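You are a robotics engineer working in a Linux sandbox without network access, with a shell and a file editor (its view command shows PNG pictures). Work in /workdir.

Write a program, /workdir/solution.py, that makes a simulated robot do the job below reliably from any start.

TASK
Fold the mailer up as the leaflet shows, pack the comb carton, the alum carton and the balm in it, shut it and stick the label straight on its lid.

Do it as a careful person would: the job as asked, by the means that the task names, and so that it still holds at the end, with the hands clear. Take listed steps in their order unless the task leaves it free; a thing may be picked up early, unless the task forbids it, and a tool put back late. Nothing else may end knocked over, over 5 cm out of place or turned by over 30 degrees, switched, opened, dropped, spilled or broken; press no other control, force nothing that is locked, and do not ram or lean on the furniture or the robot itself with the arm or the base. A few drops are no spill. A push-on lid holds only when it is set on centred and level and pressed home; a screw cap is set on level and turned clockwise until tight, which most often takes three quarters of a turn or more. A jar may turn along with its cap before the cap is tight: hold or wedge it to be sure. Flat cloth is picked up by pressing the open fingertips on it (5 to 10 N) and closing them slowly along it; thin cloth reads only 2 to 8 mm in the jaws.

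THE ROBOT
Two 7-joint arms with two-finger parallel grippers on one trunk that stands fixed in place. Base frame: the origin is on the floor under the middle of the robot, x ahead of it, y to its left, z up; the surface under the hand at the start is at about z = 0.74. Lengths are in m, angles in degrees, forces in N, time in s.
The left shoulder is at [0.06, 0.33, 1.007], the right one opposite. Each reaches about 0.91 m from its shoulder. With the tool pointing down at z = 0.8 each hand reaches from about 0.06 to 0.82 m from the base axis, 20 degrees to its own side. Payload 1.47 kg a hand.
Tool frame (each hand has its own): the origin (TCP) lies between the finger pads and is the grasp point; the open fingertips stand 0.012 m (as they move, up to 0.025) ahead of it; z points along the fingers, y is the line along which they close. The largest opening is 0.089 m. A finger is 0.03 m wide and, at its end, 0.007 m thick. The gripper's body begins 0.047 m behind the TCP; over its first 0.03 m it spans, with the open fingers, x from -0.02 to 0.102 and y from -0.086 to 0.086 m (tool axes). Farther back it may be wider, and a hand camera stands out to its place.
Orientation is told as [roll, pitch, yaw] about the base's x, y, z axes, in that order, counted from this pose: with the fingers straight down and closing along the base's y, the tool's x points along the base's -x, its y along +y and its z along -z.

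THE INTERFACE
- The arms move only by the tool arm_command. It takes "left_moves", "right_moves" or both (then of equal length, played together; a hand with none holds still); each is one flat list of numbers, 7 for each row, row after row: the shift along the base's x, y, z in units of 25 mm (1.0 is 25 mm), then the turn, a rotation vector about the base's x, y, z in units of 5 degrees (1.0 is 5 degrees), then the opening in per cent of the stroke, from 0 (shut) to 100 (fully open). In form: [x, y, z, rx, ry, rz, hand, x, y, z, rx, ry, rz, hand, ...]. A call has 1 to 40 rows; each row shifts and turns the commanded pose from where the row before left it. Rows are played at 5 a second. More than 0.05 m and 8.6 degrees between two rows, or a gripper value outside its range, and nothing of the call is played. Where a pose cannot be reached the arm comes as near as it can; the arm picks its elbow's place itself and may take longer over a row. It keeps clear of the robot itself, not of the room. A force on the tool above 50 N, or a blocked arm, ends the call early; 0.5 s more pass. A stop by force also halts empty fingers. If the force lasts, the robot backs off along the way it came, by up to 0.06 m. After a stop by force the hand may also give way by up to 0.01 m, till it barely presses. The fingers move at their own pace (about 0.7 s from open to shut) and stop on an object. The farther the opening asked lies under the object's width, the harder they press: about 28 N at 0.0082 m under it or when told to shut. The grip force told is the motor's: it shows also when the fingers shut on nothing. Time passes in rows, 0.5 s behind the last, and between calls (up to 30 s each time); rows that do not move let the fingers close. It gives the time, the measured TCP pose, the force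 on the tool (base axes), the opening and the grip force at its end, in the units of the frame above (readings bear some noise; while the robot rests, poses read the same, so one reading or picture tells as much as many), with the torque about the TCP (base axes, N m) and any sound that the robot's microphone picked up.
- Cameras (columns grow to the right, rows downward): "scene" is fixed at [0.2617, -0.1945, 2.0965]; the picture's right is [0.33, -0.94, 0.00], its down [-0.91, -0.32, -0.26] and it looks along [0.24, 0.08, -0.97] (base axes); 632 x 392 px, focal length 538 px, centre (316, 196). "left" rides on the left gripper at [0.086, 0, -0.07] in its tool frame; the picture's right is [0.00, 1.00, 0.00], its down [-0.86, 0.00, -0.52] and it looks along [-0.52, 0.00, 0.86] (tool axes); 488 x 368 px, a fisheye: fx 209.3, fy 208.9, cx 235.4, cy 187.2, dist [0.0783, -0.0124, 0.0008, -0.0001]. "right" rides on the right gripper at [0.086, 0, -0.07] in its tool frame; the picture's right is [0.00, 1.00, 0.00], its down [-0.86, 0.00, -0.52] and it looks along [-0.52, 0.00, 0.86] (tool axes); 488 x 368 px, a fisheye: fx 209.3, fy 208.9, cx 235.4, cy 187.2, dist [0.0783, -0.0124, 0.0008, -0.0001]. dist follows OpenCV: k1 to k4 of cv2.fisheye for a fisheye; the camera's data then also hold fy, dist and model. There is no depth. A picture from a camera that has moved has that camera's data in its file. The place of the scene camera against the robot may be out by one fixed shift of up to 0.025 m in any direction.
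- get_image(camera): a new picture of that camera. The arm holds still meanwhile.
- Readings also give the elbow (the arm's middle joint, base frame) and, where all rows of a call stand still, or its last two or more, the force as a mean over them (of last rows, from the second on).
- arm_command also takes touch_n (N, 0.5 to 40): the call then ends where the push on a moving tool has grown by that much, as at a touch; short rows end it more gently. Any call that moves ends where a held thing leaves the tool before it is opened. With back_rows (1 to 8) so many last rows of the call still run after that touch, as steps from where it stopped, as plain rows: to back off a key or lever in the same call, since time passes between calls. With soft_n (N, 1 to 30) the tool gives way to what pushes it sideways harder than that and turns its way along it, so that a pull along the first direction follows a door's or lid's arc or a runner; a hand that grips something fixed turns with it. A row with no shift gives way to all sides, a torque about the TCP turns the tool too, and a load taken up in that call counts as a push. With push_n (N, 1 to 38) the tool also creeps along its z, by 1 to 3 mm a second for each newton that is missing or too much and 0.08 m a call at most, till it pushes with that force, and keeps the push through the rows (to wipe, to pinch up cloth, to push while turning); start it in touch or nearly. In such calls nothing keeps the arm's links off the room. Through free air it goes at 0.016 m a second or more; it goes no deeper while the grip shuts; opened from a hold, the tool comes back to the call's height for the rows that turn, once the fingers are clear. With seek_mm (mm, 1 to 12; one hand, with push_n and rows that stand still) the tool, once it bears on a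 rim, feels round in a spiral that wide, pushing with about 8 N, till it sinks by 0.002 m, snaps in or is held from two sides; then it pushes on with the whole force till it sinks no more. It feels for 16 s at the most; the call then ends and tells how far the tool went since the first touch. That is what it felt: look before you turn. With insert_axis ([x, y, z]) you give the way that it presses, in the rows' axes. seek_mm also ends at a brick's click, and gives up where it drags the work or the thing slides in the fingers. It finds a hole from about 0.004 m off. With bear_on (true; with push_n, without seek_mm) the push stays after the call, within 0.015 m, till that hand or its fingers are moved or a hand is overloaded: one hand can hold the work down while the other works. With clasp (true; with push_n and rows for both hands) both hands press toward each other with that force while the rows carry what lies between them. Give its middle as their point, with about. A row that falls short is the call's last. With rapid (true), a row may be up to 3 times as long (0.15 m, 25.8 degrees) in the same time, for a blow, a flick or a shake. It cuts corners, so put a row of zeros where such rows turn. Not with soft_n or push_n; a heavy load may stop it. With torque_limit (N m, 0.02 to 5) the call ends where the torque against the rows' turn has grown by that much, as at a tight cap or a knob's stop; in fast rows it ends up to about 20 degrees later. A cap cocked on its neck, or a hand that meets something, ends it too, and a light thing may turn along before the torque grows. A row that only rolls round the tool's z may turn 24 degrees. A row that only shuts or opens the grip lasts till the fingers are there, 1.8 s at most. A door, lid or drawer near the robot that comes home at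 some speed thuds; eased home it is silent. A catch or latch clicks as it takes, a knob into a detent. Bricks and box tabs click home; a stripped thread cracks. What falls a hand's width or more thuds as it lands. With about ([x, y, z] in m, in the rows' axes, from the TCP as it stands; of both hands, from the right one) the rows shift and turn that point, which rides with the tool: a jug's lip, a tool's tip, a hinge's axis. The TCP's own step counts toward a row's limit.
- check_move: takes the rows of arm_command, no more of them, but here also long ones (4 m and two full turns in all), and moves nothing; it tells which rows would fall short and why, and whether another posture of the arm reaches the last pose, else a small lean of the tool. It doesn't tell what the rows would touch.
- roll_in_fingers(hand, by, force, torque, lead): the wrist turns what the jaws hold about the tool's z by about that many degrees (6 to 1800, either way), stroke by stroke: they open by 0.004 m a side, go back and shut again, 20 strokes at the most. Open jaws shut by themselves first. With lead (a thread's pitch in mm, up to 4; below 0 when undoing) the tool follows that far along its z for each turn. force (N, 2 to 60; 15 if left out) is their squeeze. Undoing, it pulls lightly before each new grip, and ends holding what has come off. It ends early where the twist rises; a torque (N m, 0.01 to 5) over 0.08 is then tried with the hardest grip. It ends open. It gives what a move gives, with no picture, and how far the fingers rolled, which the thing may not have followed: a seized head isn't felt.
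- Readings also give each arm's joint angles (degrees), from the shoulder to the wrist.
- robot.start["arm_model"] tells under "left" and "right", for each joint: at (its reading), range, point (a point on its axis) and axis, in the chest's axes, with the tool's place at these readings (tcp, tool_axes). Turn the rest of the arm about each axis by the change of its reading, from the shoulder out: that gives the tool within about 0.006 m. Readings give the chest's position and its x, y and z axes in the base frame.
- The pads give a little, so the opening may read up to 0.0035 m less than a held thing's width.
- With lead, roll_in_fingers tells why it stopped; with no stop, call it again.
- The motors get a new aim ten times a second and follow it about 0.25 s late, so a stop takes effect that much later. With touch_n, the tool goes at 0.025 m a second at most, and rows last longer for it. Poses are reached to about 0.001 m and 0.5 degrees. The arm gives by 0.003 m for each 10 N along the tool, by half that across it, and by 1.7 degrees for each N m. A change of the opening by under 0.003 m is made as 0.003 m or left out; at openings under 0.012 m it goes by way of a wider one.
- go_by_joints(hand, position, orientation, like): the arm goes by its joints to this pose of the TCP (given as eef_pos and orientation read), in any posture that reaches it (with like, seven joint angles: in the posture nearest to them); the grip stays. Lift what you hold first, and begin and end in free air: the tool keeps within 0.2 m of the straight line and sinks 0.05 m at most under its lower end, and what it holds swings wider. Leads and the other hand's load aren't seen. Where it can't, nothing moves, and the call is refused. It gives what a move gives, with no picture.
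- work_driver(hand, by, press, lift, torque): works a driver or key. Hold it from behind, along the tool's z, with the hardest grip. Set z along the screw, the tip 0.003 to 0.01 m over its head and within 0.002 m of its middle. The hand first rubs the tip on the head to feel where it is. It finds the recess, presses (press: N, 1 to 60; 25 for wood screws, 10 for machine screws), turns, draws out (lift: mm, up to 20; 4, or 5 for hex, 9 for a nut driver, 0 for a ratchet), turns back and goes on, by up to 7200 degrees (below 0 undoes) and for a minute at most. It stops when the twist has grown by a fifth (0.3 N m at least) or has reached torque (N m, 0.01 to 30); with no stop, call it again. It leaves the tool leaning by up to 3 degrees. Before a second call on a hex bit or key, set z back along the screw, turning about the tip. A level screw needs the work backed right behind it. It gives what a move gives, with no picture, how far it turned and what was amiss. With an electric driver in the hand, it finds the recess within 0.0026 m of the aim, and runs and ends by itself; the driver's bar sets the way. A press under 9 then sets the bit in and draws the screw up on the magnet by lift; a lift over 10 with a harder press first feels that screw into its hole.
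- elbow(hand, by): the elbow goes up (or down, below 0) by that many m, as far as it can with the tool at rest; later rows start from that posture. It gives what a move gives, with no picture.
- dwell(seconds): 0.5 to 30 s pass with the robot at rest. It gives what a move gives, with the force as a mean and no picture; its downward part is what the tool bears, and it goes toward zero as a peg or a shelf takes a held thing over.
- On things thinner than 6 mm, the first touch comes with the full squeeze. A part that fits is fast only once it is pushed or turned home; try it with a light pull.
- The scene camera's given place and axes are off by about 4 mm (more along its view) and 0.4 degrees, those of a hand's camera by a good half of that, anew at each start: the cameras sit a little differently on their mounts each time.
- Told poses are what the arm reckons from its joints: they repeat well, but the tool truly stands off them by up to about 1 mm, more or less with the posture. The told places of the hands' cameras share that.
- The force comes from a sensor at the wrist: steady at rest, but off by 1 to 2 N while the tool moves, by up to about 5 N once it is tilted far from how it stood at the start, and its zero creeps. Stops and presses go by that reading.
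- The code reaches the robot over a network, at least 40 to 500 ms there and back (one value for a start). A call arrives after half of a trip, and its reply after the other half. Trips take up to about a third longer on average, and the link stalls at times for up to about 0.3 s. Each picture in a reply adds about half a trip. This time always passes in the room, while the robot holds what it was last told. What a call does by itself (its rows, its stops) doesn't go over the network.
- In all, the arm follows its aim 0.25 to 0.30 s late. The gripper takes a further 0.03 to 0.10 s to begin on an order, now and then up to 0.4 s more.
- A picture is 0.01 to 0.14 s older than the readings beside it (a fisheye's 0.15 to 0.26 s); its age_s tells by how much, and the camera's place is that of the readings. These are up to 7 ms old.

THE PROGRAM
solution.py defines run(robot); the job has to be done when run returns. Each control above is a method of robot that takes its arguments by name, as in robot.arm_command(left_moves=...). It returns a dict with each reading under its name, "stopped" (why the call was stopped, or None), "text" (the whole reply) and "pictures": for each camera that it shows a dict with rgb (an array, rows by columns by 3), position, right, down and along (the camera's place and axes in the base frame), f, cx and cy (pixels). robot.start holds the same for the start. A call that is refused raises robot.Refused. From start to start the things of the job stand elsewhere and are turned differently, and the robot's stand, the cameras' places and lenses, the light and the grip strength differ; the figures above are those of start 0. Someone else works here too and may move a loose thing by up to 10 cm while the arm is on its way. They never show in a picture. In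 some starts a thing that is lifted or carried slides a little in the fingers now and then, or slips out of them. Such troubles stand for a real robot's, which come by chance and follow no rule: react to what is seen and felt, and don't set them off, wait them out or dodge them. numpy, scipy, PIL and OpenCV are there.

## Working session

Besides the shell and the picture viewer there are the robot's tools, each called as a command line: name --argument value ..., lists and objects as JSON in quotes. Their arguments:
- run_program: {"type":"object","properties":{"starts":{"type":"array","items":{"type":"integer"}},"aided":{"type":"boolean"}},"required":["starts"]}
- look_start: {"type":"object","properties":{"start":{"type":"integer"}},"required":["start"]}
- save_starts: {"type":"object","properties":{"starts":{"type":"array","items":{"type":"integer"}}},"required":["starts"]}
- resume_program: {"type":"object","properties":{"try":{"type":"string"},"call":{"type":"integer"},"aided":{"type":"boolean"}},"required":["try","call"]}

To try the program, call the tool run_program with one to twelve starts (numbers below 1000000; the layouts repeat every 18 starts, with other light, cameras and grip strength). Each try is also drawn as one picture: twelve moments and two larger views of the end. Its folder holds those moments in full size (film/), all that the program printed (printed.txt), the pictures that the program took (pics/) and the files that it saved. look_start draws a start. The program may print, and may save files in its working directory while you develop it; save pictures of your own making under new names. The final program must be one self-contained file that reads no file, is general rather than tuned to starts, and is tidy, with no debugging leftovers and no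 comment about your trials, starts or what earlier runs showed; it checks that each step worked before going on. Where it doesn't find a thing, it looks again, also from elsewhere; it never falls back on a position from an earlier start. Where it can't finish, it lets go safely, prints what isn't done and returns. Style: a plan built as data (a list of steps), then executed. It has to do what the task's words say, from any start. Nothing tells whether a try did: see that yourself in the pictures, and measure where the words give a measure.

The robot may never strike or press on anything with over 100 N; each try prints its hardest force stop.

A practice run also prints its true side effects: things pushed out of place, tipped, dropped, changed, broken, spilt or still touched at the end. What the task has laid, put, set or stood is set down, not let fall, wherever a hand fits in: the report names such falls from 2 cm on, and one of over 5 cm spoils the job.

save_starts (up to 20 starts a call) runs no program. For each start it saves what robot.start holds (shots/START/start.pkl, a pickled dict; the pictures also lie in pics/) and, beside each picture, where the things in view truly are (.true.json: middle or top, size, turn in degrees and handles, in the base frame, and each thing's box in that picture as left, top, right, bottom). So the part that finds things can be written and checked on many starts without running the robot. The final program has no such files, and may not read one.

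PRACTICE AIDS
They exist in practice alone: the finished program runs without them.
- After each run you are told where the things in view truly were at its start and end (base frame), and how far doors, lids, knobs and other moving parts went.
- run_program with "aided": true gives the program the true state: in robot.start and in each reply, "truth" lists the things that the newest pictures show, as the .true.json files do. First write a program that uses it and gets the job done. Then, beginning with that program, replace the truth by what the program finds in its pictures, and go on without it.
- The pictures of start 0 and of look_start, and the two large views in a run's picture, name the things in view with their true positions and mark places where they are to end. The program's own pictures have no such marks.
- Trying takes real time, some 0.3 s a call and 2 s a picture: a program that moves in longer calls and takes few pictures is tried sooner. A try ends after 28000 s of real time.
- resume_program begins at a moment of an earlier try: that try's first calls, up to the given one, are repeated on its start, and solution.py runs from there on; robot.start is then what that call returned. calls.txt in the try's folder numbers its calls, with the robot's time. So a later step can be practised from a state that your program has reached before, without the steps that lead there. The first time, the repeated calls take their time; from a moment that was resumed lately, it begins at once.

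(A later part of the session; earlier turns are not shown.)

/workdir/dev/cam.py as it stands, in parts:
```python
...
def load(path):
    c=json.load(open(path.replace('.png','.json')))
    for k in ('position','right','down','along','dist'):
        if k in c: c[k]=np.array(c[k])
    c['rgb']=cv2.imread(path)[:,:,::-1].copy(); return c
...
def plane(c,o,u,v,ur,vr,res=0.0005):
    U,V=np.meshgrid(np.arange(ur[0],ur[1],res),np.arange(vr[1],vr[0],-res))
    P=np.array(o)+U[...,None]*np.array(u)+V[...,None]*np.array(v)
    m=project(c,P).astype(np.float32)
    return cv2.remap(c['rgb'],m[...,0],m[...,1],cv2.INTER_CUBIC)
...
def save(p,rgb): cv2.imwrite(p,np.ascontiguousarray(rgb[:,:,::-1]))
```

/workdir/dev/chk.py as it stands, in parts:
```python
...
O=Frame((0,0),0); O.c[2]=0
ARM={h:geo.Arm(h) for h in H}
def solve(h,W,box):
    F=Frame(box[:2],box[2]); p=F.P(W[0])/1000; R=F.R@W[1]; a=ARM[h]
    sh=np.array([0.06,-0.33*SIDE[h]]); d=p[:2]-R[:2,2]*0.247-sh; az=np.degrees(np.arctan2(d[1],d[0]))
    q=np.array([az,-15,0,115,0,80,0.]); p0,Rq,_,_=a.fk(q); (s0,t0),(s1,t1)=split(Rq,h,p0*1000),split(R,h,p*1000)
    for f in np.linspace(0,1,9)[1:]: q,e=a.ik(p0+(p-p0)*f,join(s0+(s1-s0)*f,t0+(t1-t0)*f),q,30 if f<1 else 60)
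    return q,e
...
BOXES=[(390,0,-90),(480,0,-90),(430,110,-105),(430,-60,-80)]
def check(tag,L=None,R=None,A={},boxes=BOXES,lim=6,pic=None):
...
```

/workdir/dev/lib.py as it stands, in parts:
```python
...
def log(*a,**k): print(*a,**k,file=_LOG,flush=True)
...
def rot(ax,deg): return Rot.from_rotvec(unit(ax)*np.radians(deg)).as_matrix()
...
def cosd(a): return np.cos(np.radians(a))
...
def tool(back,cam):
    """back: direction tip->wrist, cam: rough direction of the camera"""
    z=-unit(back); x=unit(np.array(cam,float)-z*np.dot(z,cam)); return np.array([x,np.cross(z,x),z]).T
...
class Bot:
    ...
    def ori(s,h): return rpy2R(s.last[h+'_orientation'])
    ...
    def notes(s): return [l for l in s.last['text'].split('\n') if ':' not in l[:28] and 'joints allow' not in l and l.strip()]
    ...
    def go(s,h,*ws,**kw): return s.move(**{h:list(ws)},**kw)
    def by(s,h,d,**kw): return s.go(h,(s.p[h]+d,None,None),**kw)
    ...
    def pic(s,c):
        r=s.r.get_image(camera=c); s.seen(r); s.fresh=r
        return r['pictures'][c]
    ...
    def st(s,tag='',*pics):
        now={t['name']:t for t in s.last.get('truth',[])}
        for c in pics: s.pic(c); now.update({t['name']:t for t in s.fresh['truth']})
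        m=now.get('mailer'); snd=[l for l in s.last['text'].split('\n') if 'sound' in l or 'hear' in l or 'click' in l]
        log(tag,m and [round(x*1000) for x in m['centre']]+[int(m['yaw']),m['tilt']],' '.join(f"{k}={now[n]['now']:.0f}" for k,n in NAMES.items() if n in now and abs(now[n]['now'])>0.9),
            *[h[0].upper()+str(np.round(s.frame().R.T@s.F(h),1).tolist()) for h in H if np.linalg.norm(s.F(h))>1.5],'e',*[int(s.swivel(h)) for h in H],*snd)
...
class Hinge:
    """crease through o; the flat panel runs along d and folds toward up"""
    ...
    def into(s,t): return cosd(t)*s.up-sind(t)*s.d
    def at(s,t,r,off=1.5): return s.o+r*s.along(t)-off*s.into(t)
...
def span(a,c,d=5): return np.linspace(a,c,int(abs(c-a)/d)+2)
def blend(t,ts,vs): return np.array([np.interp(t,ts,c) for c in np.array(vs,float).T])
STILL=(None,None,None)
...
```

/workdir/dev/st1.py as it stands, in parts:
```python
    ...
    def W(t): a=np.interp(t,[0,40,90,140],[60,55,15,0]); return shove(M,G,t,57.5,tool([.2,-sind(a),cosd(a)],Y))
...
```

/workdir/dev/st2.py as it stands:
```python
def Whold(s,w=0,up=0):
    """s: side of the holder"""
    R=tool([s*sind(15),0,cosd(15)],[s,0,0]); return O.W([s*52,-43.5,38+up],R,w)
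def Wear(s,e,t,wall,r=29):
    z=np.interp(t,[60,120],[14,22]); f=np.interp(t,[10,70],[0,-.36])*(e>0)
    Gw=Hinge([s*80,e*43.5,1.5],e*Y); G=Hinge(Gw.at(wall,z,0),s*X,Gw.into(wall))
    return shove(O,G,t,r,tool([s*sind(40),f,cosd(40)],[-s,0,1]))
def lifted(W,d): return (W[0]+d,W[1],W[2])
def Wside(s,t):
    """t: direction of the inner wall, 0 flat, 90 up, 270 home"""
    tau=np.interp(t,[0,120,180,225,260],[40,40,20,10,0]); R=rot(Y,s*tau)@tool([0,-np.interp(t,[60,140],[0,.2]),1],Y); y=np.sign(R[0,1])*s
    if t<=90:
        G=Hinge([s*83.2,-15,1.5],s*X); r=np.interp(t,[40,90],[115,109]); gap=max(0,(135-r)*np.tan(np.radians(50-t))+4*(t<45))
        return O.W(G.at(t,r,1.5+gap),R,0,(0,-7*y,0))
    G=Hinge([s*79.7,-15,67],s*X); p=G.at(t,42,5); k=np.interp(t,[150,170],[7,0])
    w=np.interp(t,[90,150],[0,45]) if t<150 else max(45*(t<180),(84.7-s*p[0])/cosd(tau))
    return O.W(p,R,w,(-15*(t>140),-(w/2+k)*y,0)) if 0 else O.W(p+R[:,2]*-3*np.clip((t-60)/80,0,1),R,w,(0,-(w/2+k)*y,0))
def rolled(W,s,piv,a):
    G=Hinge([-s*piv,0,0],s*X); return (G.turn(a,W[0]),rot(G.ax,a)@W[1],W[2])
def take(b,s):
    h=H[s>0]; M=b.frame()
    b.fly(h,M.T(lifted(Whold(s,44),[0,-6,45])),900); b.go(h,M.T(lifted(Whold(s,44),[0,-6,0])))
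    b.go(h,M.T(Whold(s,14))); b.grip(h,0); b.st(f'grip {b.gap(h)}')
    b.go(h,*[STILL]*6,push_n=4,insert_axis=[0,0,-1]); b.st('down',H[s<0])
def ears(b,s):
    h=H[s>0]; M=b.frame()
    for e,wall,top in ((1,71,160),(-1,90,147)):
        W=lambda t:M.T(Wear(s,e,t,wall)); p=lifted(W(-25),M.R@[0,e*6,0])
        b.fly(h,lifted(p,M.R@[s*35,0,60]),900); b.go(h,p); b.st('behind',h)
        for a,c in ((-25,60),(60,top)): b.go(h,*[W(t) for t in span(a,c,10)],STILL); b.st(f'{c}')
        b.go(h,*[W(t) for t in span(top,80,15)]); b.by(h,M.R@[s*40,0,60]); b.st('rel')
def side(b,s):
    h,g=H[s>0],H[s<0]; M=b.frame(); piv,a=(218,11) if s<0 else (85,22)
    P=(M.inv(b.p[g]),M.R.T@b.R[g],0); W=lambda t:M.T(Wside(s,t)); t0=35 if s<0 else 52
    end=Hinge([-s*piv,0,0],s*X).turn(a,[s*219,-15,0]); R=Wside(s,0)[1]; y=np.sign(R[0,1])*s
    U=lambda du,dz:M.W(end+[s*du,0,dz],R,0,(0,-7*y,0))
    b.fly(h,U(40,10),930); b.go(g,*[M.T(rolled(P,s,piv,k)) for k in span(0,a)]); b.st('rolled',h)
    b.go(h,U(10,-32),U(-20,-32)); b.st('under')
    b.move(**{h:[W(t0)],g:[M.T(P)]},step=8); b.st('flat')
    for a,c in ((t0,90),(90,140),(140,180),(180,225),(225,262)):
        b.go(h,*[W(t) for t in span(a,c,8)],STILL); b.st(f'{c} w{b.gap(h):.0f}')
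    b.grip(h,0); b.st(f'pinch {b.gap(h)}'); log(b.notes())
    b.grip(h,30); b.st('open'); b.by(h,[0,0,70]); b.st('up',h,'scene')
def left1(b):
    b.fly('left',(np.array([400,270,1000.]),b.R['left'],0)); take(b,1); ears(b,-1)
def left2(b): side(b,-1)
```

```bash
cd /workdir/dev; python - <<'E'
s=open('st2.py').read()
a=s.index('def Wear'); c=s.index('def lifted')
s=s[:a]+'''def ori(s,a,f,tw): return Rot.from_rotvec([f,s*a,0],degrees=True).as_matrix()@rot(Z,s*tw)@tool(Z,-Y)
def blade(R,c,n):
    P=np.array([[x,y,z] for x in (-15,15) for y,z in ((-7,0),(7,0),(-13,-11),(13,-11))])@R.T
    return O.W(c-n*(P@n).max(),R)
def Wear(s,e,t,wall,r=29):
    R=ori(s,*blend(t,[30,90],[[40,10,-90],[35,20,-65]] if e>0 else [[35,0,-90]]*2))
    Gw=Hinge([s*80,e*43.5,1.5],e*Y); G=Hinge(Gw.at(wall,26 if e>0 else 27,0),s*X,Gw.into(wall))
    return blade(R,G.at(t,r),G.into(t))
'''+s[c:]
s=s.replace("p=lifted(W(-25),M.R@[0,e*6,0])","p=lifted(W(-20),M.R@[0,e*10,0])").replace("((-25,60)","((-20,60)")
s=s.replace("return O.W(p,R,w,(-15*(t>140),-(w/2+k)*y,0)) if 0 else O.W(","return O.W(")
open('st2.py','w').write(s)
E
cat > s/t.py <<'E'
from chk import *
exec(open('/workdir/dev/st2.py').read())
for s in (-1,):
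  Hd=Whold(-s,3); n='lr'[s>0]
  def ck(tag,W,A,**k): check(tag,*((Hd,W) if s>0 else (W,Hd)),A,**k)
  ck('start',lifted(Wear(s,1,-20,71),[0,10,0]),dict(fw=90,bw=71),lim=8)
  for t in (0,45,90,130,160): ck(f'be{t}',Wear(s,1,t,71),{'fw':90,'bw':71,n+'be':t,n+'fe':-13},lim=8)
  for t in (0,90,147): ck(f'fe{t}',Wear(s,-1,t,90),{'fw':90,'bw':71,n+'be':80,n+'fe':t},lim=8)
E
./py s/t.py | sed 's/r{fw:([^}]*}//'; ./mk 67 left1
```

```text
start: l{table:(6.4,tip+),lbe:(6.3,pad+)}  gap((133.6),cam,bbox) | a223 | a226 | a223 | a223
be0: l{lbe:(-1.4,pad+)}  gap((131.2),cam,bbox) | a229 | a232 | a229 | a229
be45: l{lbe:(1.4,pad+)}  gap((118.1),cam,bbox) | a226 | a229 | a227 | a227
be90: l{lbe:(-0.0,tip-)}  gap((86.4),cam,bbox) | lIK75 lj7 a191 | lIK38 lj7 a193 | lIK60 lj7 a191 | lj7 a192
be130: l{lfe:(6.2,link+),lbe:(0.6,tip-)}  gap((59.8),cam,bbox) | lIK32 lj7 a168 | lIK28 lj7 a168 | lIK60 lj7 a165 | a168
be160: l{bw:(5.1,tip-),lfe:(4.7,body),lbe:(-0.0,tip-)}  gap((48.1),cam,bbox) | lIK5 lj7 a157 | lIK24 lj7 a155 | lIK58 lj7 a152 | a157
fe0: l{lfe:(-0.0,pad-)}  gap((101.8),cam,bbox) | a219 | a219 | a219 | a218
fe90: l{lfe:(-0.0,tip-)}  gap((86.5),cam,bbox) | a205 | a205 | a205 | a205
fe147: l{fw:(6.7,link+),lfe:(0.0,pad+)}  gap((57.0),cam,bbox) | a175 | a175 | a175 | a175
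```

```bash
cd /workdir/dev; cat > s/t.py <<'E'
from chk import *
exec(open('/workdir/dev/st2.py').read())
for o in ((40,10,-90),(40,20,-90),(35,20,-65),(25,20,-90),(20,15,-60),(20,0,-30),(30,0,0)):
    print(o,[np.round(solve('right',O.W([70,20,30],ori(1,*o)),b)[0][[1,2,4,5,6]]).astype(int).tolist() for b in BOXES])
print(ARM['right'].lim.tolist())
E
./py s/t.py
```

```text
(40, 10, -90) [[8, -18, 100, 32, -154], [18, -2, 87, 33, -146], [19, -25, 127, 20, -149], [14, -7, 75, 43, -152]]
(40, 20, -90) [[10, -50, 122, 33, -173], [18, -19, 110, 33, -165], [32, -56, 144, 25, -151], [12, -14, 93, 40, -170]]
(35, 20, -65) [[44, -84, 122, 55, -173], [35, -66, 112, 48, -173], [23, 2, 0, -32, -56], [11, -22, 93, 35, -173]]
(25, 20, -90) [[11, -47, 116, 12, -158], [17, 3, 96, 8, -149], [25, -45, -51, -17, 23], [9, -12, 89, 20, -159]]
(20, 15, -60) [[7, -5, 81, 4, -156], [16, 9, 54, 7, -140], [18, -10, -19, -2, -43], [9, 2, 65, 16, -165]]
(20, 0, -30) [[8, -8, 46, 25, -158], [19, 4, 35, 30, -154], [18, 5, 34, 16, -123], [13, -3, 37, 35, -171]]
(30, 0, 0) [[9, 30, 60, 25, -173], [33, 55, 8, 20, -172], [24, 45, 40, 1, -166], [15, 9, 48, 39, 146]]
[[-175.0, 175.0], [-116.0, 118.0], [-175.0, 175.0], [-3.0, 181.0], [-175.0, 175.0], [-95.0, 178.0], [-175.0, 175.0]]
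```

```bash
cd /workdir/dev; cat > s/t.py <<'E'
import json,glob,numpy as np,cv2,cam
ims=[]
for k in range(18):
    p=glob.glob(f'/workdir/shots/{k}/pics/*scene.png')[0]; c=cam.load(p)
    T={}
    for f in glob.glob(f'/workdir/shots/{k}/pics/*.true.json'):
        d=json.load(open(f)); 
        for t in (d if isinstance(d,list) else d.get('things',d.get('truth'))): T[t['name']]=t
    m=T['mailer']; a=np.radians(m['yaw']); R=np.array([[np.cos(a),np.sin(a)],[-np.sin(a),np.cos(a)]])
    f=lambda n:(np.round(R@(np.array(T[n]['centre'][:2])-m['centre'][:2])*1000).astype(int).tolist()+[int((T[n]['yaw']-m['yaw']+180)%360-180)]) if n in T else None
    print(k,np.round(np.array(m['centre'][:2])*1000).astype(int).tolist(),int(m['yaw']),'feed',f('label feeder'),'lab',f('label'),'comb',f('comb carton'),'alum',f('alum carton'),'balm',f('balm'))
    im=cam.plane(c,[0,0,0.74],[0,-1,0],[1,0,0],(-0.6,0.6),(0.05,0.95),0.004)
    im=np.ascontiguousarray(im); cv2.putText(im,str(k),(3,15),0,0.6,(255,255,0),2); cv2.circle(im,(150,int((0.95-0.45)/0.004)),3,(255,0,0),-1); ims.append(im[:225,:300])
cam.save('/tmp/a.png',np.vstack([np.hstack(ims[i:i+5]+[ims[0]*0]*(5-len(ims[i:i+5]))) for i in range(0,18,5)]))
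E
./py s/t.py
```

```text
0 [483, -81] -95 feed [251, 227, 38] lab [289, 179, 38] comb [-229, 144, -39] alum [-268, 41, 119] balm [-422, 156, 141]
1 [295, -35] -93 feed [293, 180, 38] lab [331, 131, 38] comb [-376, 61, 113] alum [-268, -40, -97] balm [-234, 136, 141]
2 [313, 187] -109 feed None lab [405, 223, 31] comb [-365, 103, -171] alum [-247, -73, 15] balm [-189, 105, -65]
3 [441, 86] 113 feed [-313, 181, 120] lab [-260, 211, 120] comb [224, -238, -92] alum [304, 58, -14] balm [223, 100, -72]
4 [455, 28] 172 feed [-127, 356, 61] lab [-73, 327, 61] comb [74, -203, -87] alum [-50, -164, 112] balm [141, -155, -124]
5 [469, 35] 113 feed [-197, 187, 179] lab [-196, 248, 179] comb [309, -74, 11] alum [292, 55, 17] balm [202, 118, -125]
6 [312, -38] -110 feed None lab [313, 84, 29] comb [-399, 110, 11] alum [-403, -111, 51] balm [-297, -70, 87]
7 [399, -21] -120 feed None lab [292, 168, 23] comb [-350, 62, 165] alum [-282, -213, 121] balm [-171, -172, 5]
8 [319, 104] -110 feed None lab [376, 144, 13] comb [-237, 192, -11] alum [-258, -10, 142] balm [-314, -107, -27]
9 [326, 43] -115 feed [191, 257, 12] lab [204, 198, 12] comb [-412, 84, -118] alum [-323, -16, 22] balm [-382, -137, 166]
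10 [411, 50] -124 feed None lab [290, 227, 28] comb [-291, -46, -109] alum [-202, -121, -64] balm [-369, -123, 55]
11 [451, 84] -123 feed None lab [254, 281, 60] comb [-303, 61, 81] alum [-72, -167, -2] balm [-172, -111, -150]
12 [350, 31] -83 feed None lab [290, -51, -1] comb [-188, 139, 105] alum [-354, 126, -1] balm [-352, 16, -28]
13 [323, -3] -81 feed [370, 67, 27] lab [398, 13, 27] comb [-191, 287, -108] alum [-235, 161, -166] balm [-330, 143, -86]
14 [419, 6] -116 feed None lab [241, 318, 47] comb [-202, 151, 73] alum [-169, -114, -117] balm [-323, -47, 14]
15 [506, -65] -126 feed [143, 244, 74] lab [201, 227, 74] comb [-412, -117, -63] alum [-288, -130, 59] balm [-155, -212, -89]
16 [336, 134] -108 feed [323, 153, 35] lab [358, 104, 35] comb [-286, 193, 111] alum [-265, 3, -89] balm [-353, -82, 152]
17 [523, 6] -84 feed None lab [378, -29, -13] comb [-185, 223, 127] alum [-278, 133, 110] balm [-212, -80, 5]
```

View /tmp/a.png

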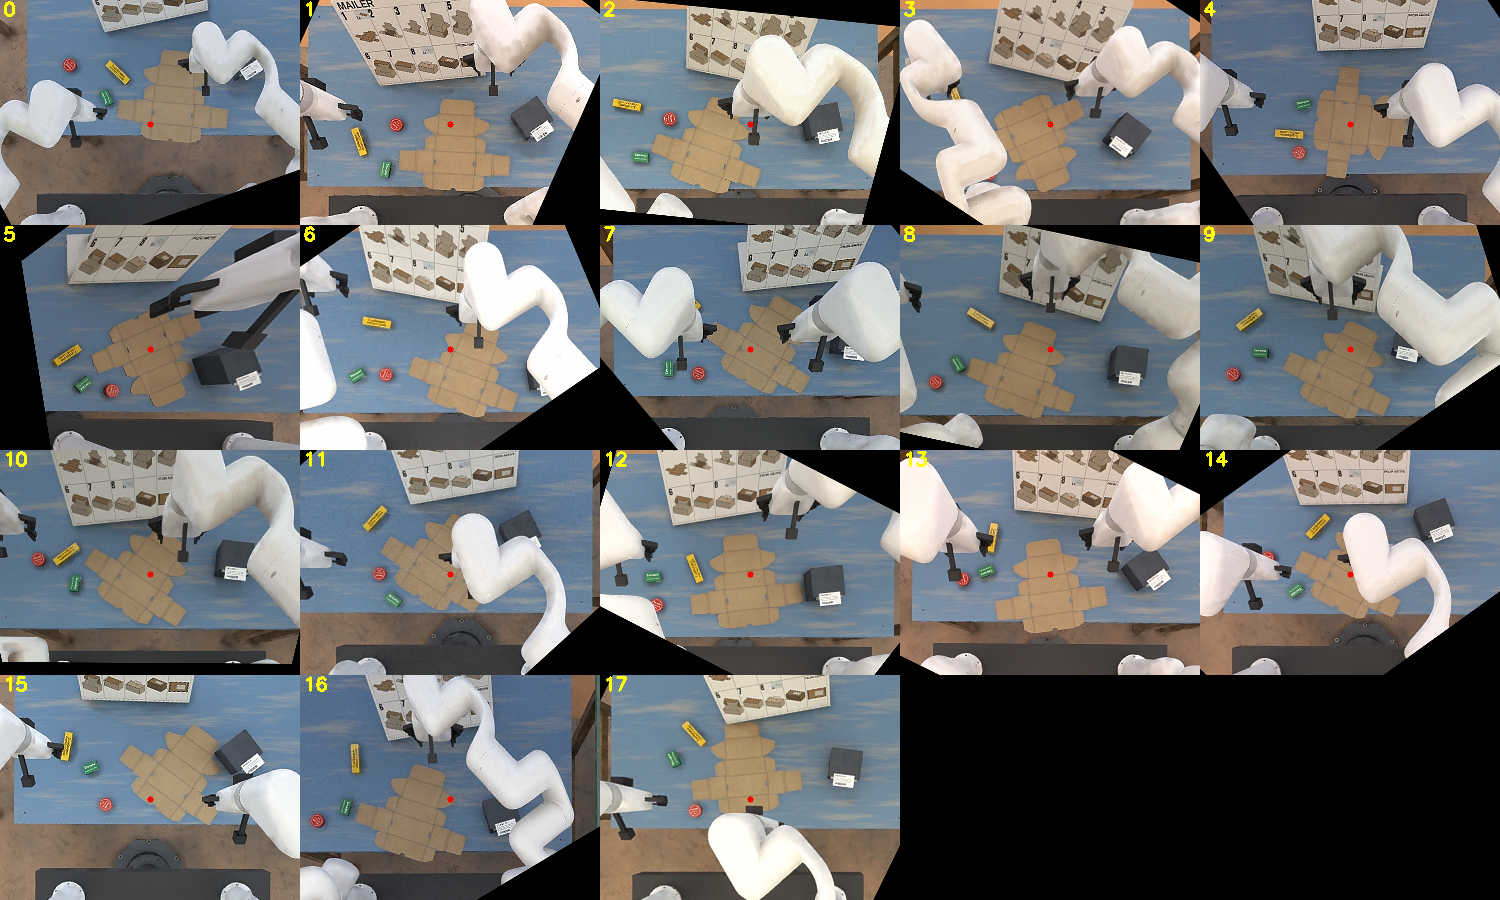

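```bash
cd /workdir/dev; python - <<'E'
s=open('st2.py').read()
s=s.replace("R=ori(s,*blend(t,[30,90],[[40,10,-90],[35,20,-65]] if e>0 else [[35,0,-90]]*2))","R=ori(s,40,12,-90) if e>0 else ori(s,35,0,-90)").replace("26 if e>0 else 27","24 if e>0 else 27")
s=s.replace("    b.go(h,*[STILL]*6,push_n=4,insert_axis=[0,0,-1]); b.st('down',H[s<0])","    b.go(h,*[STILL]*6,push_n=4,insert_axis=[0,0,-1]); b.st('down','scene')")
s=s.replace("take(b,1); ears(b,-1)","take(b,1); b.by('right',[-45,0,1],step=10); b.st('moved'); ears(b,-1)")
open('st2.py','w').write(s)
E
sed -i 's/^BOXES=.*/BOXES=[(430,0,-90),(480,-50,-90),(450,130,-85)]/' chk.py; ./mk 67 left1
```

```text
(no output)
```

resume_program --try "025_start17" --call 67 --aided true

```text
start 17: the program ran to its end; ended at 189 s after 26 calls; force stops 0; side effects: order box front is still touched; picture: runs/026_start17/film.png
truly, at the start (base frame, m): mailer middle [0.523, 0.006, 0.741], turned -84.0 degrees; comb carton middle [0.725, 0.213, 0.748], turned 43.0 degrees; mailer inside top [0.527, 0.006, 0.743], turned -84.0 degrees; alum carton middle [0.626, 0.296, 0.748], turned 26.0 degrees; balm middle [0.421, 0.208, 0.748], turned -79.0 degrees; label middle [0.534, -0.373, 0.815], turned -97.0 degrees; mailer left inner wall middle [0.505, 0.192, 0.741], turned to -0.0 degrees (shut 90.0, open 0.0); mailer left wall top middle [0.508, 0.157, 0.741], turned to -0.0 degrees (shut 90.0, open 0.0); mailer left outer wall middle [0.512, 0.121, 0.741], turned to -0.0 degrees (shut 90.0, open 0.0); mailer left front ear middle [0.44, 0.097, 0.741], turned to -0.0 degrees (shut 90.0, open 0.0); mailer left back ear middle [0.587, 0.112, 0.741], turned to 0.0 degrees (shut 90.0, open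 0.0); mailer right front ear middle [0.459, -0.1, 0.741], turned to -0.0 degrees (shut 90.0, open 0.0); mailer front wall middle [0.448, -0.002, 0.741], turned to 0.0 degrees (shut 90.0, open 0.0); mailer left lid wing middle [0.662, 0.116, 0.741], turned to 0.0 degrees (shut 90.0, open 0.0); mailer right outer wall middle [0.535, -0.109, 0.741], turned to -0.0 degrees (shut 90.0, open 0.0); mailer right wall top middle [0.539, -0.145, 0.741], turned to -0.0 degrees (shut 90.0, open 0.0)
truly, at the end (base frame, m): mailer middle [0.455, 0.0, 0.744], turned -88.0 degrees; comb carton middle [0.725, 0.213, 0.748], turned 43.0 degrees; mailer inside top [0.459, 0.0, 0.746], turned -88.0 degrees; alum carton middle [0.626, 0.296, 0.748], turned 26.0 degrees; balm middle [0.382, 0.209, 0.748], turned -81.0 degrees; label middle [0.534, -0.373, 0.815], turned -97.0 degrees; mailer right front ear middle [0.411, -0.101, 0.772], turned to -13.0 degrees (shut 90.0, open 0.0); mailer front wall middle [0.412, -0.002, 0.776], turned to 89.7 degrees (shut 90.0, open 0.0); mailer right outer wall middle [0.46, -0.116, 0.742], turned to 1.9 degrees (shut 90.0, open 0.0); mailer left front ear middle [0.427, 0.084, 0.778], turned to 72.7 degrees (shut 90.0, open 0.0); mailer left wall top middle [0.45, 0.152, 0.749], turned to -0.6 degrees (shut 90.0, open 0.0); mailer left inner wall middle [0.449, 0.187, 0.75], turned to 0.5 degrees (shut 90.0, open 0.0); mailer left outer wall middle [0.451, 0.116, 0.748], turned to 0.0 degrees (shut 90.0, open 0.0); mailer left back ear middle [0.493, 0.085, 0.782], turned to 76.3 degrees (shut 90.0, open 0.0); mailer left lid wing middle [0.53, 0.091, 0.848], turned to 34.4 degrees (shut 90.0, open 0.0); mailer right back ear middle [0.516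, -0.097, 0.769], turned to -1.1 degrees (shut 90.0, open 0.0)
truly, parts that move: mailer left inner wall turns from 90 (shut) to 0 (open) degrees: -0 at the start, -0 to 0.9 on the way, 0.5 at the end; mailer left wall top turns from 90 (shut) to 0 (open) degrees: -0 at the start, -0.9 to -0 on the way, -0.6 at the end; mailer left outer wall turns from 90 (shut) to 0 (open) degrees: -0 at the start, -0.1 to 2.4 on the way, 0 at the end; mailer left front ear turns from 90 (shut) to 0 (open) degrees: -0 at the start, -13.1 to 140.7 on the way, 72.7 at the end; mailer left back ear turns from 90 (shut) to 0 (open) degrees: 0 at the start, -2.4 to 146.6 on the way, 76.3 at the end; mailer right front ear turns from 90 (shut) to 0 (open) degrees: -0 at the start, -13.1 to -0 on the way, -13 at the end; mailer front wall turns from 90 (shut) to 0 (open) degrees: 0 at the start, 0 to 95.2 on the way, 89.7 at the end; mailer left lid wing turns from 90 (shut) to 0 (open) degrees: 0 at the start, -1.8 to 70.8 on the way, 34.4 at the end
```

```bash
cd /workdir; dev/last 1 200
```

```text
/workdir/runs/026_start17
== left1 from call 67
grip 2.8 [501, 0, 742, -88, 0] fw=90 bw=65 lfe=-13 rfe=-13 rbe=-1 rlw=1 e 3 -3
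down [501, 0, 741, -88, 0] fw=90 bw=64 lfe=-13 rfe=-13 rbe=-1 rlw=1 R[1.6, -1.4, 4.4] e 3 -3
moved [457, -1, 742, -88, 0] fw=90 bw=64 lfe=-13 rfe=-13 rbe=-1 rlw=1 R[1.0, 1.6, 2.6] e 3 -1
behind [455, -1, 741, -88, 0] fw=90 bw=59 lbe=1 llw=-2 rfe=-13 rbe=-1 L[-2.0, 0.3, 2.3] R[1.4, -0.2, 3.2] e -17 -1
60 [454, 0, 745, -88, 5] fw=95 lfe=-13 lbe=37 rfe=-13 rbe=-1 L[-1.8, 0.7, -0.2] R[1.6, -0.7, 4.0] e -12 -1
160 [457, -4, 744, -89, 1] fw=90 bw=61 l=1 lfe=-13 lbe=147 llw=71 rfe=-13 row=2 L[-2.3, -1.6, 1.4] R[5.6, -0.4, 5.0] e -12 -1
rel [456, -1, 744, -88, 2] fw=90 lfe=-13 lbe=76 llw=34 rfe=-13 rbe=-1 row=2 R[2.5, 0.0, 3.9] e -2 -1
behind [456, 0, 744, -88, 2] fw=90 bw=64 lfe=-13 rfe=-13 rbe=-1 row=2 R[1.2, 0.1, 3.7] e -4 -1
60 [458, -1, 744, -89, 2] fw=90 lfe=53 lbe=76 rfe=-13 rbe=-1 row=2 L[-1.0, -3.0, 0.0] R[1.8, 2.2, 3.3] e -8 -1
147 [456, 0, 744, -88, 2] fw=90 bw=64 lfe=141 lbe=76 llw=34 rfe=-13 rbe=-1 row=2 R[2.5, 1.1, 3.9] e -10 -1
rel [455, 0, 744, -88, 2] fw=90 lfe=73 lbe=76 llw=34 rfe=-13 rbe=-1 row=2 R[2.4, 0.6, 4.2] e 0 -1
== end at call 93
```

```bash
cd /workdir/dev; ./mk 93 left2
```

```text
(no output)
```

resume_program --try "026_start17" --call 93 --aided true

```text
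start 17: the program ran to its end; ended at 214 s after 16 calls; force stops 0; side effects: order box front is still touched; picture: runs/027_start17/film.png
truly, at the start (base frame, m): mailer middle [0.523, 0.006, 0.741], turned -84.0 degrees; comb carton middle [0.725, 0.213, 0.748], turned 43.0 degrees; mailer inside top [0.527, 0.006, 0.743], turned -84.0 degrees; alum carton middle [0.626, 0.296, 0.748], turned 26.0 degrees; balm middle [0.421, 0.208, 0.748], turned -79.0 degrees; label middle [0.534, -0.373, 0.815], turned -97.0 degrees; mailer left inner wall middle [0.505, 0.192, 0.741], turned to -0.0 degrees (shut 90.0, open 0.0); mailer left wall top middle [0.508, 0.157, 0.741], turned to -0.0 degrees (shut 90.0, open 0.0); mailer left outer wall middle [0.512, 0.121, 0.741], turned to -0.0 degrees (shut 90.0, open 0.0); mailer left front ear middle [0.44, 0.097, 0.741], turned to -0.0 degrees (shut 90.0, open 0.0); mailer left back ear middle [0.587, 0.112, 0.741], turned to 0.0 degrees (shut 90.0, open 0.0); mailer right front ear middle [0.459, -0.1, 0.741], turned to -0.0 degrees (shut 90.0, open 0.0); mailer front wall middle [0.448, -0.002, 0.741], turned to 0.0 degrees (shut 90.0, open 0.0); mailer left lid wing middle [0.662, 0.116, 0.741], turned to 0.0 degrees (shut 90.0, open 0.0); mailer right outer wall middle [0.535, -0.109, 0.741], turned to -0.0 degrees (shut 90.0, open 0.0); mailer right wall top middle [0.539, -0.145, 0.741], turned to -0.0 degrees (shut 90.0, open 0.0)
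truly, at the end (base frame, m): mailer middle [0.456, 0.0, 0.744], turned -88.0 degrees; comb carton middle [0.725, 0.213, 0.748], turned 43.0 degrees; mailer inside top [0.46, 0.0, 0.745], turned -88.0 degrees; alum carton middle [0.626, 0.296, 0.748], turned 26.0 degrees; balm middle [0.381, 0.209, 0.748], turned -81.0 degrees; label middle [0.534, -0.373, 0.815], turned -97.0 degrees; mailer right front ear middle [0.411, -0.101, 0.772], turned to -13.0 degrees (shut 90.0, open 0.0); mailer front wall middle [0.412, -0.003, 0.776], turned to 89.7 degrees (shut 90.0, open 0.0); mailer left front ear middle [0.427, 0.083, 0.777], turned to 72.7 degrees (shut 90.0, open 0.0); mailer right outer wall middle [0.46, -0.116, 0.742], turned to 1.7 degrees (shut 90.0, open 0.0); mailer left lid wing middle [0.532, 0.091, 0.847], turned to 34.3 degrees (shut 90.0, open 0.0); mailer left back ear middle [0.494, 0.084, 0.782], turned to 76.3 degrees (shut 90.0, open 0.0); mailer right back ear middle [0.517, -0.098, 0.768], turned to -0.8 degrees (shut 90.0, open 0.0); mailer right wall top middle [0.461, -0.152, 0.742], turned to 1.2 degrees (shut 90.0, open 0.0); mailer back wall middle [0.514, 0.001, 0.773], turned to 63.3 degrees (shut 90.0, open 0.0); mailer left outer wall middle [0.452, 0.115, 0.75], turned to 5.9 degrees (shut 90.0, open 0.0)
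truly, parts that move: mailer left inner wall turns from 90 (shut) to 0 (open) degrees: -0 at the start, -0.8 to 12.6 on the way, -0.8 at the end; mailer left wall top turns from 90 (shut) to 0 (open) degrees: -0 at the start, -0.6 to 31.3 on the way, 31.3 at the end; mailer left outer wall turns from 90 (shut) to 0 (open) degrees: -0 at the start, -0 to 18.6 on the way, 5.9 at the end; mailer left front ear turns from 90 (shut) to 0 (open) degrees: -0 at the start, -13.1 to 140.7 on the way, 72.7 at the end; mailer left back ear turns from 90 (shut) to 0 (open) degrees: 0 at the start, -1.1 to 146.6 on the way, 76.3 at the end; mailer right front ear turns from 90 (shut) to 0 (open) degrees: -0 at the start, -13.1 to -0 on the way, -13 at the end; mailer front wall turns from 90 (shut) to 0 (open) degrees: 0 at the start, 0 to 95.2 on the way, 89.7 at the end; mailer left lid wing turns from 90 (shut) to 0 (open) degrees: 0 at the start, -1.8 to 70.8 on the way, 34.3 at the end
```

```bash
cd /workdir; dev/last 1 240
```

```text
/workdir/runs/027_start17
== left2 from call 93
rolled [454, -2, 778, -88, 16] fw=81 bw=64 lfe=73 rfe=-13 rbe=-1 row=3 rwt=5 riw=4 R[1.2, 0.9, 0.7] e 0 0
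under [455, -3, 778, -88, 16] fw=81 bw=64 lfe=73 rfe=-13 rbe=-1 row=3 rwt=5 L[-1.0, -1.1, 0.3] R[2.3, 0.6, 0.5] e -5 0
flat [458, 2, 745, -88, 2] fw=89 bw=63 lfe=73 low=19 lwt=14 liw=13 rfe=-13 row=2 rwt=1 L[-0.2, -1.4, -1.0] R[1.7, 0.5, 2.6] e -4 -1
90 w0 [457, 1, 744, -88, 2] fw=89 lfe=73 lbe=76 llw=34 low=6 lwt=31 rfe=-13 row=2 R[0.7, 1.3, 3.2] e 0 -1
140 w37 [456, 1, 744, -88, 2] fw=90 lfe=73 lbe=76 llw=34 low=6 lwt=31 rfe=-13 row=2 R[0.6, 1.3, 3.6] e -1 -1
180 w49 [456, 1, 744, -88, 2] fw=90 bw=63 lfe=81 lbe=76 llw=34 low=6 lwt=31 rfe=-13 row=2 R[0.8, 1.0, 3.6] e -2 -1
225 w38 [456, 1, 744, -88, 2] fw=90 bw=63 lfe=83 lbe=76 llw=34 low=6 lwt=31 rfe=-13 row=2 R[0.8, 0.9, 3.8] e -3 -1
262 w16 [456, 1, 744, -88, 2] fw=90 bw=63 lfe=86 lbe=76 llw=34 low=6 lwt=31 rfe=-13 row=2 R[1.2, 0.6, 4.3] e -6 -1
pinch 3.1 [456, -1, 744, -88, 2] fw=90 bw=63 lfe=90 lbe=76 llw=34 low=6 lwt=31 rfe=-13 row=2 L[-2.6, 0.2, -0.3] R[2.7, 0.4, 4.3] e -6 -1
[]
open [456, -1, 744, -88, 2] fw=90 bw=63 lfe=73 lbe=76 llw=34 low=6 lwt=31 rfe=-13 row=2 R[2.3, 0.6, 4.3] e -6 -1
up [456, 0, 744, -88, 2] fw=90 bw=63 lfe=73 lbe=76 llw=34 low=6 rfe=-13 row=2 rwt=1 R[2.2, 0.9, 3.7] e 0 -1
== end at call 109
```

```bash
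cd /workdir/dev; python - <<'E'
s=open('st2.py').read()
s=s.replace("[s*52,-43.5,38+up]","[s*52,-43.5,30+up]")
s=s.replace("((1,71,160),(-1,90,147))","((1,67,112),(-1,90,172))").replace("R=ori(s,40,12,-90) if e>0","R=ori(s,40,np.interp(t,[0,70],[0,12]),-90) if e>0").replace("24 if e>0 else 27","22 if e>0 else 27")
s=s.replace("for a,c in ((-20,60),(60,top)): b.go(h,*[W(t) for t in span(a,c,10)],STILL); b.st(f'{c}')","for a,c in ((-20,30),(30,60),(60,90),(90,top)): b.go(h,*[W(t) for t in span(a,c,10)],STILL); b.st(f'{c}')")
s=s.replace("b.st('behind',h)","b.st('behind')").replace("span(top,80,15)","span(top,top/2,15)")
s=s.replace("b.by('right',[-45,0,1],step=10)","b.by('right',[0,-40,0],step=10); b.by('right',[-45,0,0],step=10)")
s=s.replace("r=np.interp(t,[40,90],[115,109]); gap=max(0,(135-r)*np.tan(np.radians(50-t))+4*(t<45))","r=100; gap=max(0,(135-r)*np.tan(np.radians(40-t)))")
s=s.replace("p=G.at(t,42,5)","p=G.at(t,np.interp(t,[90,150],[34.5,42]),5)")
s=s.replace("U(10,-32),U(-20,-32)","U(10,-40),U(-25,-40)").replace("for a,c in ((t0,90),","for a,c in ((t0,60),(60,90),")
open('st2.py','w').write(s)
E
./mk 67 left1,left2
```

```text
(no output)
```

resume_program --try "025_start17" --call 67 --aided true

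```text
start 17: the program ran to its end; ended at 223 s after 46 calls; force stops 0; side effects: order box front is still touched; picture: runs/028_start17/film.png
truly, at the start (base frame, m): mailer middle [0.523, 0.006, 0.741], turned -84.0 degrees; comb carton middle [0.725, 0.213, 0.748], turned 43.0 degrees; mailer inside top [0.527, 0.006, 0.743], turned -84.0 degrees; alum carton middle [0.626, 0.296, 0.748], turned 26.0 degrees; balm middle [0.421, 0.208, 0.748], turned -79.0 degrees; label middle [0.534, -0.373, 0.815], turned -97.0 degrees; mailer left inner wall middle [0.505, 0.192, 0.741], turned to -0.0 degrees (shut 90.0, open 0.0); mailer left wall top middle [0.508, 0.157, 0.741], turned to -0.0 degrees (shut 90.0, open 0.0); mailer left outer wall middle [0.512, 0.121, 0.741], turned to -0.0 degrees (shut 90.0, open 0.0); mailer left front ear middle [0.44, 0.097, 0.741], turned to -0.0 degrees (shut 90.0, open 0.0); mailer left back ear middle [0.587, 0.112, 0.741], turned to 0.0 degrees (shut 90.0, open 0.0); mailer right front ear middle [0.459, -0.1, 0.741], turned to -0.0 degrees (shut 90.0, open 0.0); mailer front wall middle [0.448, -0.002, 0.741], turned to 0.0 degrees (shut 90.0, open 0.0); mailer left lid wing middle [0.662, 0.116, 0.741], turned to 0.0 degrees (shut 90.0, open 0.0); mailer right outer wall middle [0.535, -0.109, 0.741], turned to -0.0 degrees (shut 90.0, open 0.0); mailer right wall top middle [0.539, -0.145, 0.741], turned to -0.0 degrees (shut 90.0, open 0.0)
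truly, at the end (base frame, m): mailer middle [0.456, -0.038, 0.742], turned -88.0 degrees; comb carton middle [0.725, 0.213, 0.748], turned 43.0 degrees; mailer inside top [0.46, -0.038, 0.743], turned -88.0 degrees; alum carton middle [0.626, 0.296, 0.748], turned 26.0 degrees; balm middle [0.421, 0.208, 0.748], turned -79.0 degrees; label middle [0.534, -0.373, 0.815], turned -97.0 degrees; mailer right front ear middle [0.411, -0.138, 0.772], turned to -13.0 degrees (shut 90.0, open 0.0); mailer left inner wall middle [0.452, 0.063, 0.818], turned to 32.6 degrees (shut 90.0, open 0.0); mailer front wall middle [0.412, -0.04, 0.774], turned to 89.8 degrees (shut 90.0, open 0.0); mailer right outer wall middle [0.46, -0.154, 0.742], turned to 0.7 degrees (shut 90.0, open 0.0); mailer left front ear middle [0.428, 0.042, 0.772], turned to 86.7 degrees (shut 90.0, open 0.0); mailer left outer wall middle [0.452, 0.067, 0.766], turned to 48.2 degrees (shut 90.0, open 0.0); mailer left back ear middle [0.503, 0.053, 0.775], turned to 57.4 degrees (shut 90.0, open 0.0); mailer right wall top middle [0.461, -0.19, 0.742], turned to 1.1 degrees (shut 90.0, open 0.0); mailer right back ear middle [0.522, -0.135, 0.765], turned to -0.8 degrees (shut 90.0, open 0.0); mailer back wall middle [0.52, -0.036, 0.767], turned to 50.3 degrees (shut 90.0, open 0.0)
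truly, parts that move: mailer left inner wall turns from 90 (shut) to 0 (open) degrees: -0 at the start, -0 to 60.2 on the way, 32.6 at the end; mailer left wall top turns from 90 (shut) to 0 (open) degrees: -0 at the start, -0.6 to 100.4 on the way, 57.3 at the end; mailer left outer wall turns from 90 (shut) to 0 (open) degrees: -0 at the start, -0 to 90.4 on the way, 48.2 at the end; mailer left front ear turns from 90 (shut) to 0 (open) degrees: -0 at the start, -13.1 to 166.4 on the way, 86.7 at the end; mailer left back ear turns from 90 (shut) to 0 (open) degrees: 0 at the start, -1.1 to 92.6 on the way, 57.4 at the end; mailer right front ear turns from 90 (shut) to 0 (open) degrees: -0 at the start, -13.1 to -0 on the way, -13 at the end; mailer front wall turns from 90 (shut) to 0 (open) degrees: 0 at the start, 0 to 97.7 on the way, 89.8 at the end; mailer left lid wing turns from 90 (shut) to 0 (open) degrees: 0 at the start, -1.5 to 0.7 on the way, 0.7 at the end
```

```bash
cd /workdir; dev/last 1 240 | sed 's/ rfe=-13//; s/ rbe=-1//; s/ rlw=1//'
```

```text
/workdir/runs/028_start17
== left1 from call 67
grip 2.8 [500, 0, 742, -88, 0] fw=90 bw=65 lfe=-13 e 3 -3
down [501, 1, 742, -88, 0] fw=90 bw=65 lfe=-13 R[2.1, -1.5, 5.2] e 3 -3
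moved [458, -40, 742, -88, 0] fw=89 bw=64 lfe=-13 R[1.2, 2.2, 4.9] e 3 -1
behind [457, -39, 742, -88, 0] fw=90 lbe=-1 llw=-1 R[2.2, -0.8, 6.6] e -12 -1
30 [456, -39, 742, -87, 1] fw=91 lfe=-13 lbe=12 llw=-1 R[0.9, -0.1, 6.1] e -9 -1
60 [456, -39, 745, -88, 5] fw=95 lfe=-13 lbe=37 llw=-1 L[-1.9, 0.4, -0.3] R[1.6, -0.9, 6.3] e -7 -1
90 [456, -40, 748, -88, 8] fw=98 lfe=-13 lbe=84 llw=-1 row=1 L[-3.6, 0.3, -0.2] R[2.4, -0.5, 6.9] e -7 -1
112 [459, -44, 748, -90, 7] fw=97 lfe=-13 lbe=93 row=2 L[-9.8, 0.4, -0.2] R[8.0, -1.2, 7.9] e -7 -1
rel [457, -40, 742, -88, 0] fw=90 bw=68 lbe=47 R[1.2, -0.0, 6.1] e -4 -1
behind [457, -39, 742, -88, 0] fw=90 bw=67 lfe=-13 R[0.6, 0.6, 6.2] e -4 -1
30 [458, -40, 742, -89, 0] fw=90 lfe=23 lbe=47 L[0.1, -2.9, -0.1] R[-0.1, 1.3, 5.7] e -5 -1
60 [458, -40, 742, -89, 0] fw=90 lfe=54 lbe=47 L[-0.9, -3.1, -0.2] R[0.3, 1.4, 5.7] e -6 -1
90 [457, -40, 742, -88, 0] fw=90 lfe=90 lbe=47 L[-1.2, -1.2, -0.2] R[1.2, 0.8, 6.1] e -6 -1
172 [456, -40, 742, -88, 0] fw=90 bw=67 lfe=166 lbe=47 R[2.4, -0.1, 6.7] e -6 -1
rel [457, -39, 742, -88, 0] fw=90 lfe=87 lbe=47 R[0.9, 0.7, 5.7] e -1 -1
== left2 from call 96
rolled [454, -43, 774, -88, 14] fw=81 bw=65 lfe=87 row=3 rwt=4 riw=4 R[1.2, 0.6, 0.7] e 0 0
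under [454, -46, 771, -88, 14] fw=81 bw=65 lfe=87 lbe=47 low=2 lwt=1 row=3 rwt=3 L[-5.0, -0.4, 1.0] R[6.6, 0.1, -0.6] e -5 0
flat [457, -40, 741, -89, 0] fw=90 bw=63 lfe=87 lbe=48 low=31 lwt=10 liw=9 rwt=1 L[-0.5, -1.6, -0.3] R[2.4, 1.4, 2.5] e -4 -1
60 w0 [457, -39, 741, -88, 0] fw=90 bw=51 lfe=87 lbe=66 low=57 lwt=8 liw=7 rwt=1 R[1.3, 1.4, 3.7] e -2 -1
90 w0 [456, -39, 741, -88, 0] fw=90 bw=50 lfe=89 lbe=87 low=86 lwt=6 liw=6 rwt=1 R[1.5, 0.7, 4.6] e -2 -1
140 w38 [456, -39, 742, -88, 0] fw=90 bw=50 lfe=90 lbe=90 low=90 lwt=37 liw=13 rwt=1 L[-1.0, 0.0, 1.3] R[1.7, 0.5, 4.9] e -2 -1
180 w50 [456, -39, 741, -88, 0] fw=90 bw=50 lfe=90 lbe=90 low=90 lwt=77 liw=10 rwt=1 R[1.8, 0.7, 4.4] e -2 -1
225 w38 [456, -39, 741, -88, 0] fw=90 bw=50 lfe=90 lbe=90 low=90 lwt=100 liw=29 rwt=1 L[-0.8, 0.5, 3.1] R[2.0, 0.5, 4.3] e -4 -1
262 w22 [456, -39, 741, -88, 0] fw=90 bw=50 lfe=90 lbe=90 low=90 lwt=100 liw=59 rwt=1 L[0.5, -0.3, 9.0] R[1.9, -0.6, 5.5] e -6 -1
pinch 22.0 [456, -39, 741, -88, 0] fw=90 bw=50 lfe=90 lbe=90 low=90 lwt=100 liw=60 rwt=1 L[-0.3, -0.6, 9.2] R[1.9, -0.8, 5.7] e -6 -1
[]
open [456, -39, 741, -88, 0] fw=90 bw=50 lfe=89 lbe=89 low=89 lwt=97 liw=56 rwt=1 L[1.6, -0.4, 0.0] R[1.3, -0.6, 5.8] e -6 -1
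up [456, -38, 742, -88, 0] fw=90 bw=50 lfe=87 lbe=57 low=48 lwt=57 liw=33 rwt=1 R[0.3, 0.3, 4.5] e -2 -1
== end at call 113
```

```bash
cd /workdir/dev; python - <<'E'
s=open('st2.py').read()
a=s.index('def Wear'); c=s.index('def lifted')
s=s[:a]+'''def Wear(s,e,t,wall):
    R=ori(s,38,np.interp(t,[40,90],[0,12]),-90) if e>0 else ori(s,35,0,-90)
    Gw=Hinge([s*80,e*43.5,1.5],e*Y); G=Hinge(Gw.at(wall,26 if e>0 else 34,0),s*X,Gw.into(wall))
    r=np.interp(t,[0,45,90,140],[29,34,33,28]) if e>0 else 28
    y=np.sign(R[1,1])*e*np.interp(t,[75,105],[-7,7])
    return O.W(G.at(t,r,1.5+4*abs(cosd(t))*(t>90)),R,0,(15,y,0))
'''+s[c:]
s=s.replace("((1,67,112),(-1,90,172))","((1,67,145),(-1,90,166))")
a=s.index('    G=Hinge([s*79.7'); c=s.index('def rolled')
s=s[:a]+'''    G=Hinge([s*79.7,-15,67],s*X); p=G.at(t,np.interp(t,[90,150],[34.5,47]),5); k=np.interp(t,[150,170],[7,0])
    w=np.interp(t,[90,140],[0,48]) if t<140 else max(48*(t<180),(np.interp(t,[225,245],[84.7,88])-s*p[0])/cosd(tau))
    p[2]+=np.interp(t,[245,262,270,275],[0,6,6,3])
    return O.W(p+R[:,2]*-3*np.clip((t-60)/80,0,1),R,w,(0,-(w/2+k)*y,0))
'''+s[c:]
s=s.replace("[0,120,180,225,260],[40,40,20,10,0]","[0,120,180,215,240],[40,40,20,10,0]")
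s=s.replace("(180,225),(225,262))","(180,225),(225,245),(245,255),(255,265),(265,275))").replace("span(a,c,8)],STILL); b.st(f'{c} w","span(a,c,8 if c<250 else 3)],STILL); b.st(f'{c} w")
s=s.replace("U(10,-40),U(-25,-40)","U(20,-40),U(-12,-42)").replace("log(b.notes())","b.pic(g)")
open('st2.py','w').write(s)
E
cat > s/t.py <<'E'
from chk import *
exec(open('/workdir/dev/st2.py').read())
for s in (-1,):
  Hd=Whold(-s,3); n='lr'[s>0]
  def ck(tag,W,A,**k): check(tag,*((Hd,W) if s>0 else (W,Hd)),A,**k)
  ck('start',lifted(Wear(s,1,-20,67),[0,10,0]),dict(fw=90,bw=67),lim=8)
  for t in (0,45,90,120,145): ck(f'be{t}',Wear(s,1,t,67),{'fw':90,'bw':67,n+'be':t,n+'fe':-13},lim=8)
  for t in (0,90,166): ck(f'fe{t}',Wear(s,-1,t,90),{'fw':90,'bw':67,n+'be':80,n+'fe':t},lim=8)
  for t in (140,180,225,245,270):
    ck(f'side{t}',Wside(s,t),{'fw':90,'bw':67,n+'be':90,n+'fe':90,n+'ow':min(t,90),n+'wt':min(t-100,90),n+'iw':t-90-min(t-100,90)},lim=5)
E
./py s/t.py | sed 's/r{fw:([^}]*}//'; ./mk 67 left1,left2
```

```text
start: l{table:(2.5,tip+),lbe:(6.8,pad+)}  gap((152.6),cam,bbox) | a252 | a258 | a248
be0: l{table:(6.4,tip+),lbe:(-1.5,tip+)}  gap((143.1),cam,bbox) | a250 | a255 | a247
be45: l{lbe:(-0.0,tip+)}  gap((128.0),cam,bbox) | a243 | a243 | a240
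be90: l{lbe:(-0.4,tip+)}  gap((93.1),cam,bbox) | a207 | a210 | a206
be120: l{lbe:(2.0,tip-)}  gap((78.9),cam,bbox) | a193 | a196 | a192
be145: l{lbe:(3.3,tip-),llw:(7.4,link-)}  gap((72.5),cam,bbox) | a184 | a187 | a183
fe0: l{lfe:(-1.3,pad-)}  gap((113.4),cam,bbox) | a229 | a229 | a229
fe90: l{lfe:(-0.0,tip-)}  gap((87.0),cam,bbox) | a204 | a204 | a204
fe166: l{fw:(2.0,link+),lfe:(-0.4,pad+)}  gap((59.8),cam,bbox) | a176 | a176 | a176
side140: l{liw:(0.4,tip+)}  gap((80.8),pad+,bbox) | a178 | a178 | a178
side180: l{lfe:(3.0,tip-),low:(-0.2,tip-),liw:(2.7,tip+)}  gap((38.1),link+,bbox) | a126 | a126 | a126
side225: l{lfe:(3.2,tip-),low:(0.0,tip-),lwt:(4.8,pad-),liw:(1.4,tip+)}  gap((36.6),link+,bbox) | a89 | a89 | a89
side245: l{fw:(3.5,pad+),low:(3.5,pad-),liw:(0.7,tip+)}  gap((44.3),body,bbox) | a79 | a79 | a79
side270: l{fw:(3.5,pad+),lfe:(3.7,pad+),low:(3.1,pad-),lwt:(1.4,pad+),liw:(-0.2,tip+)}  gap((53.9),body,bbox) | a89 | a89 | a89
```

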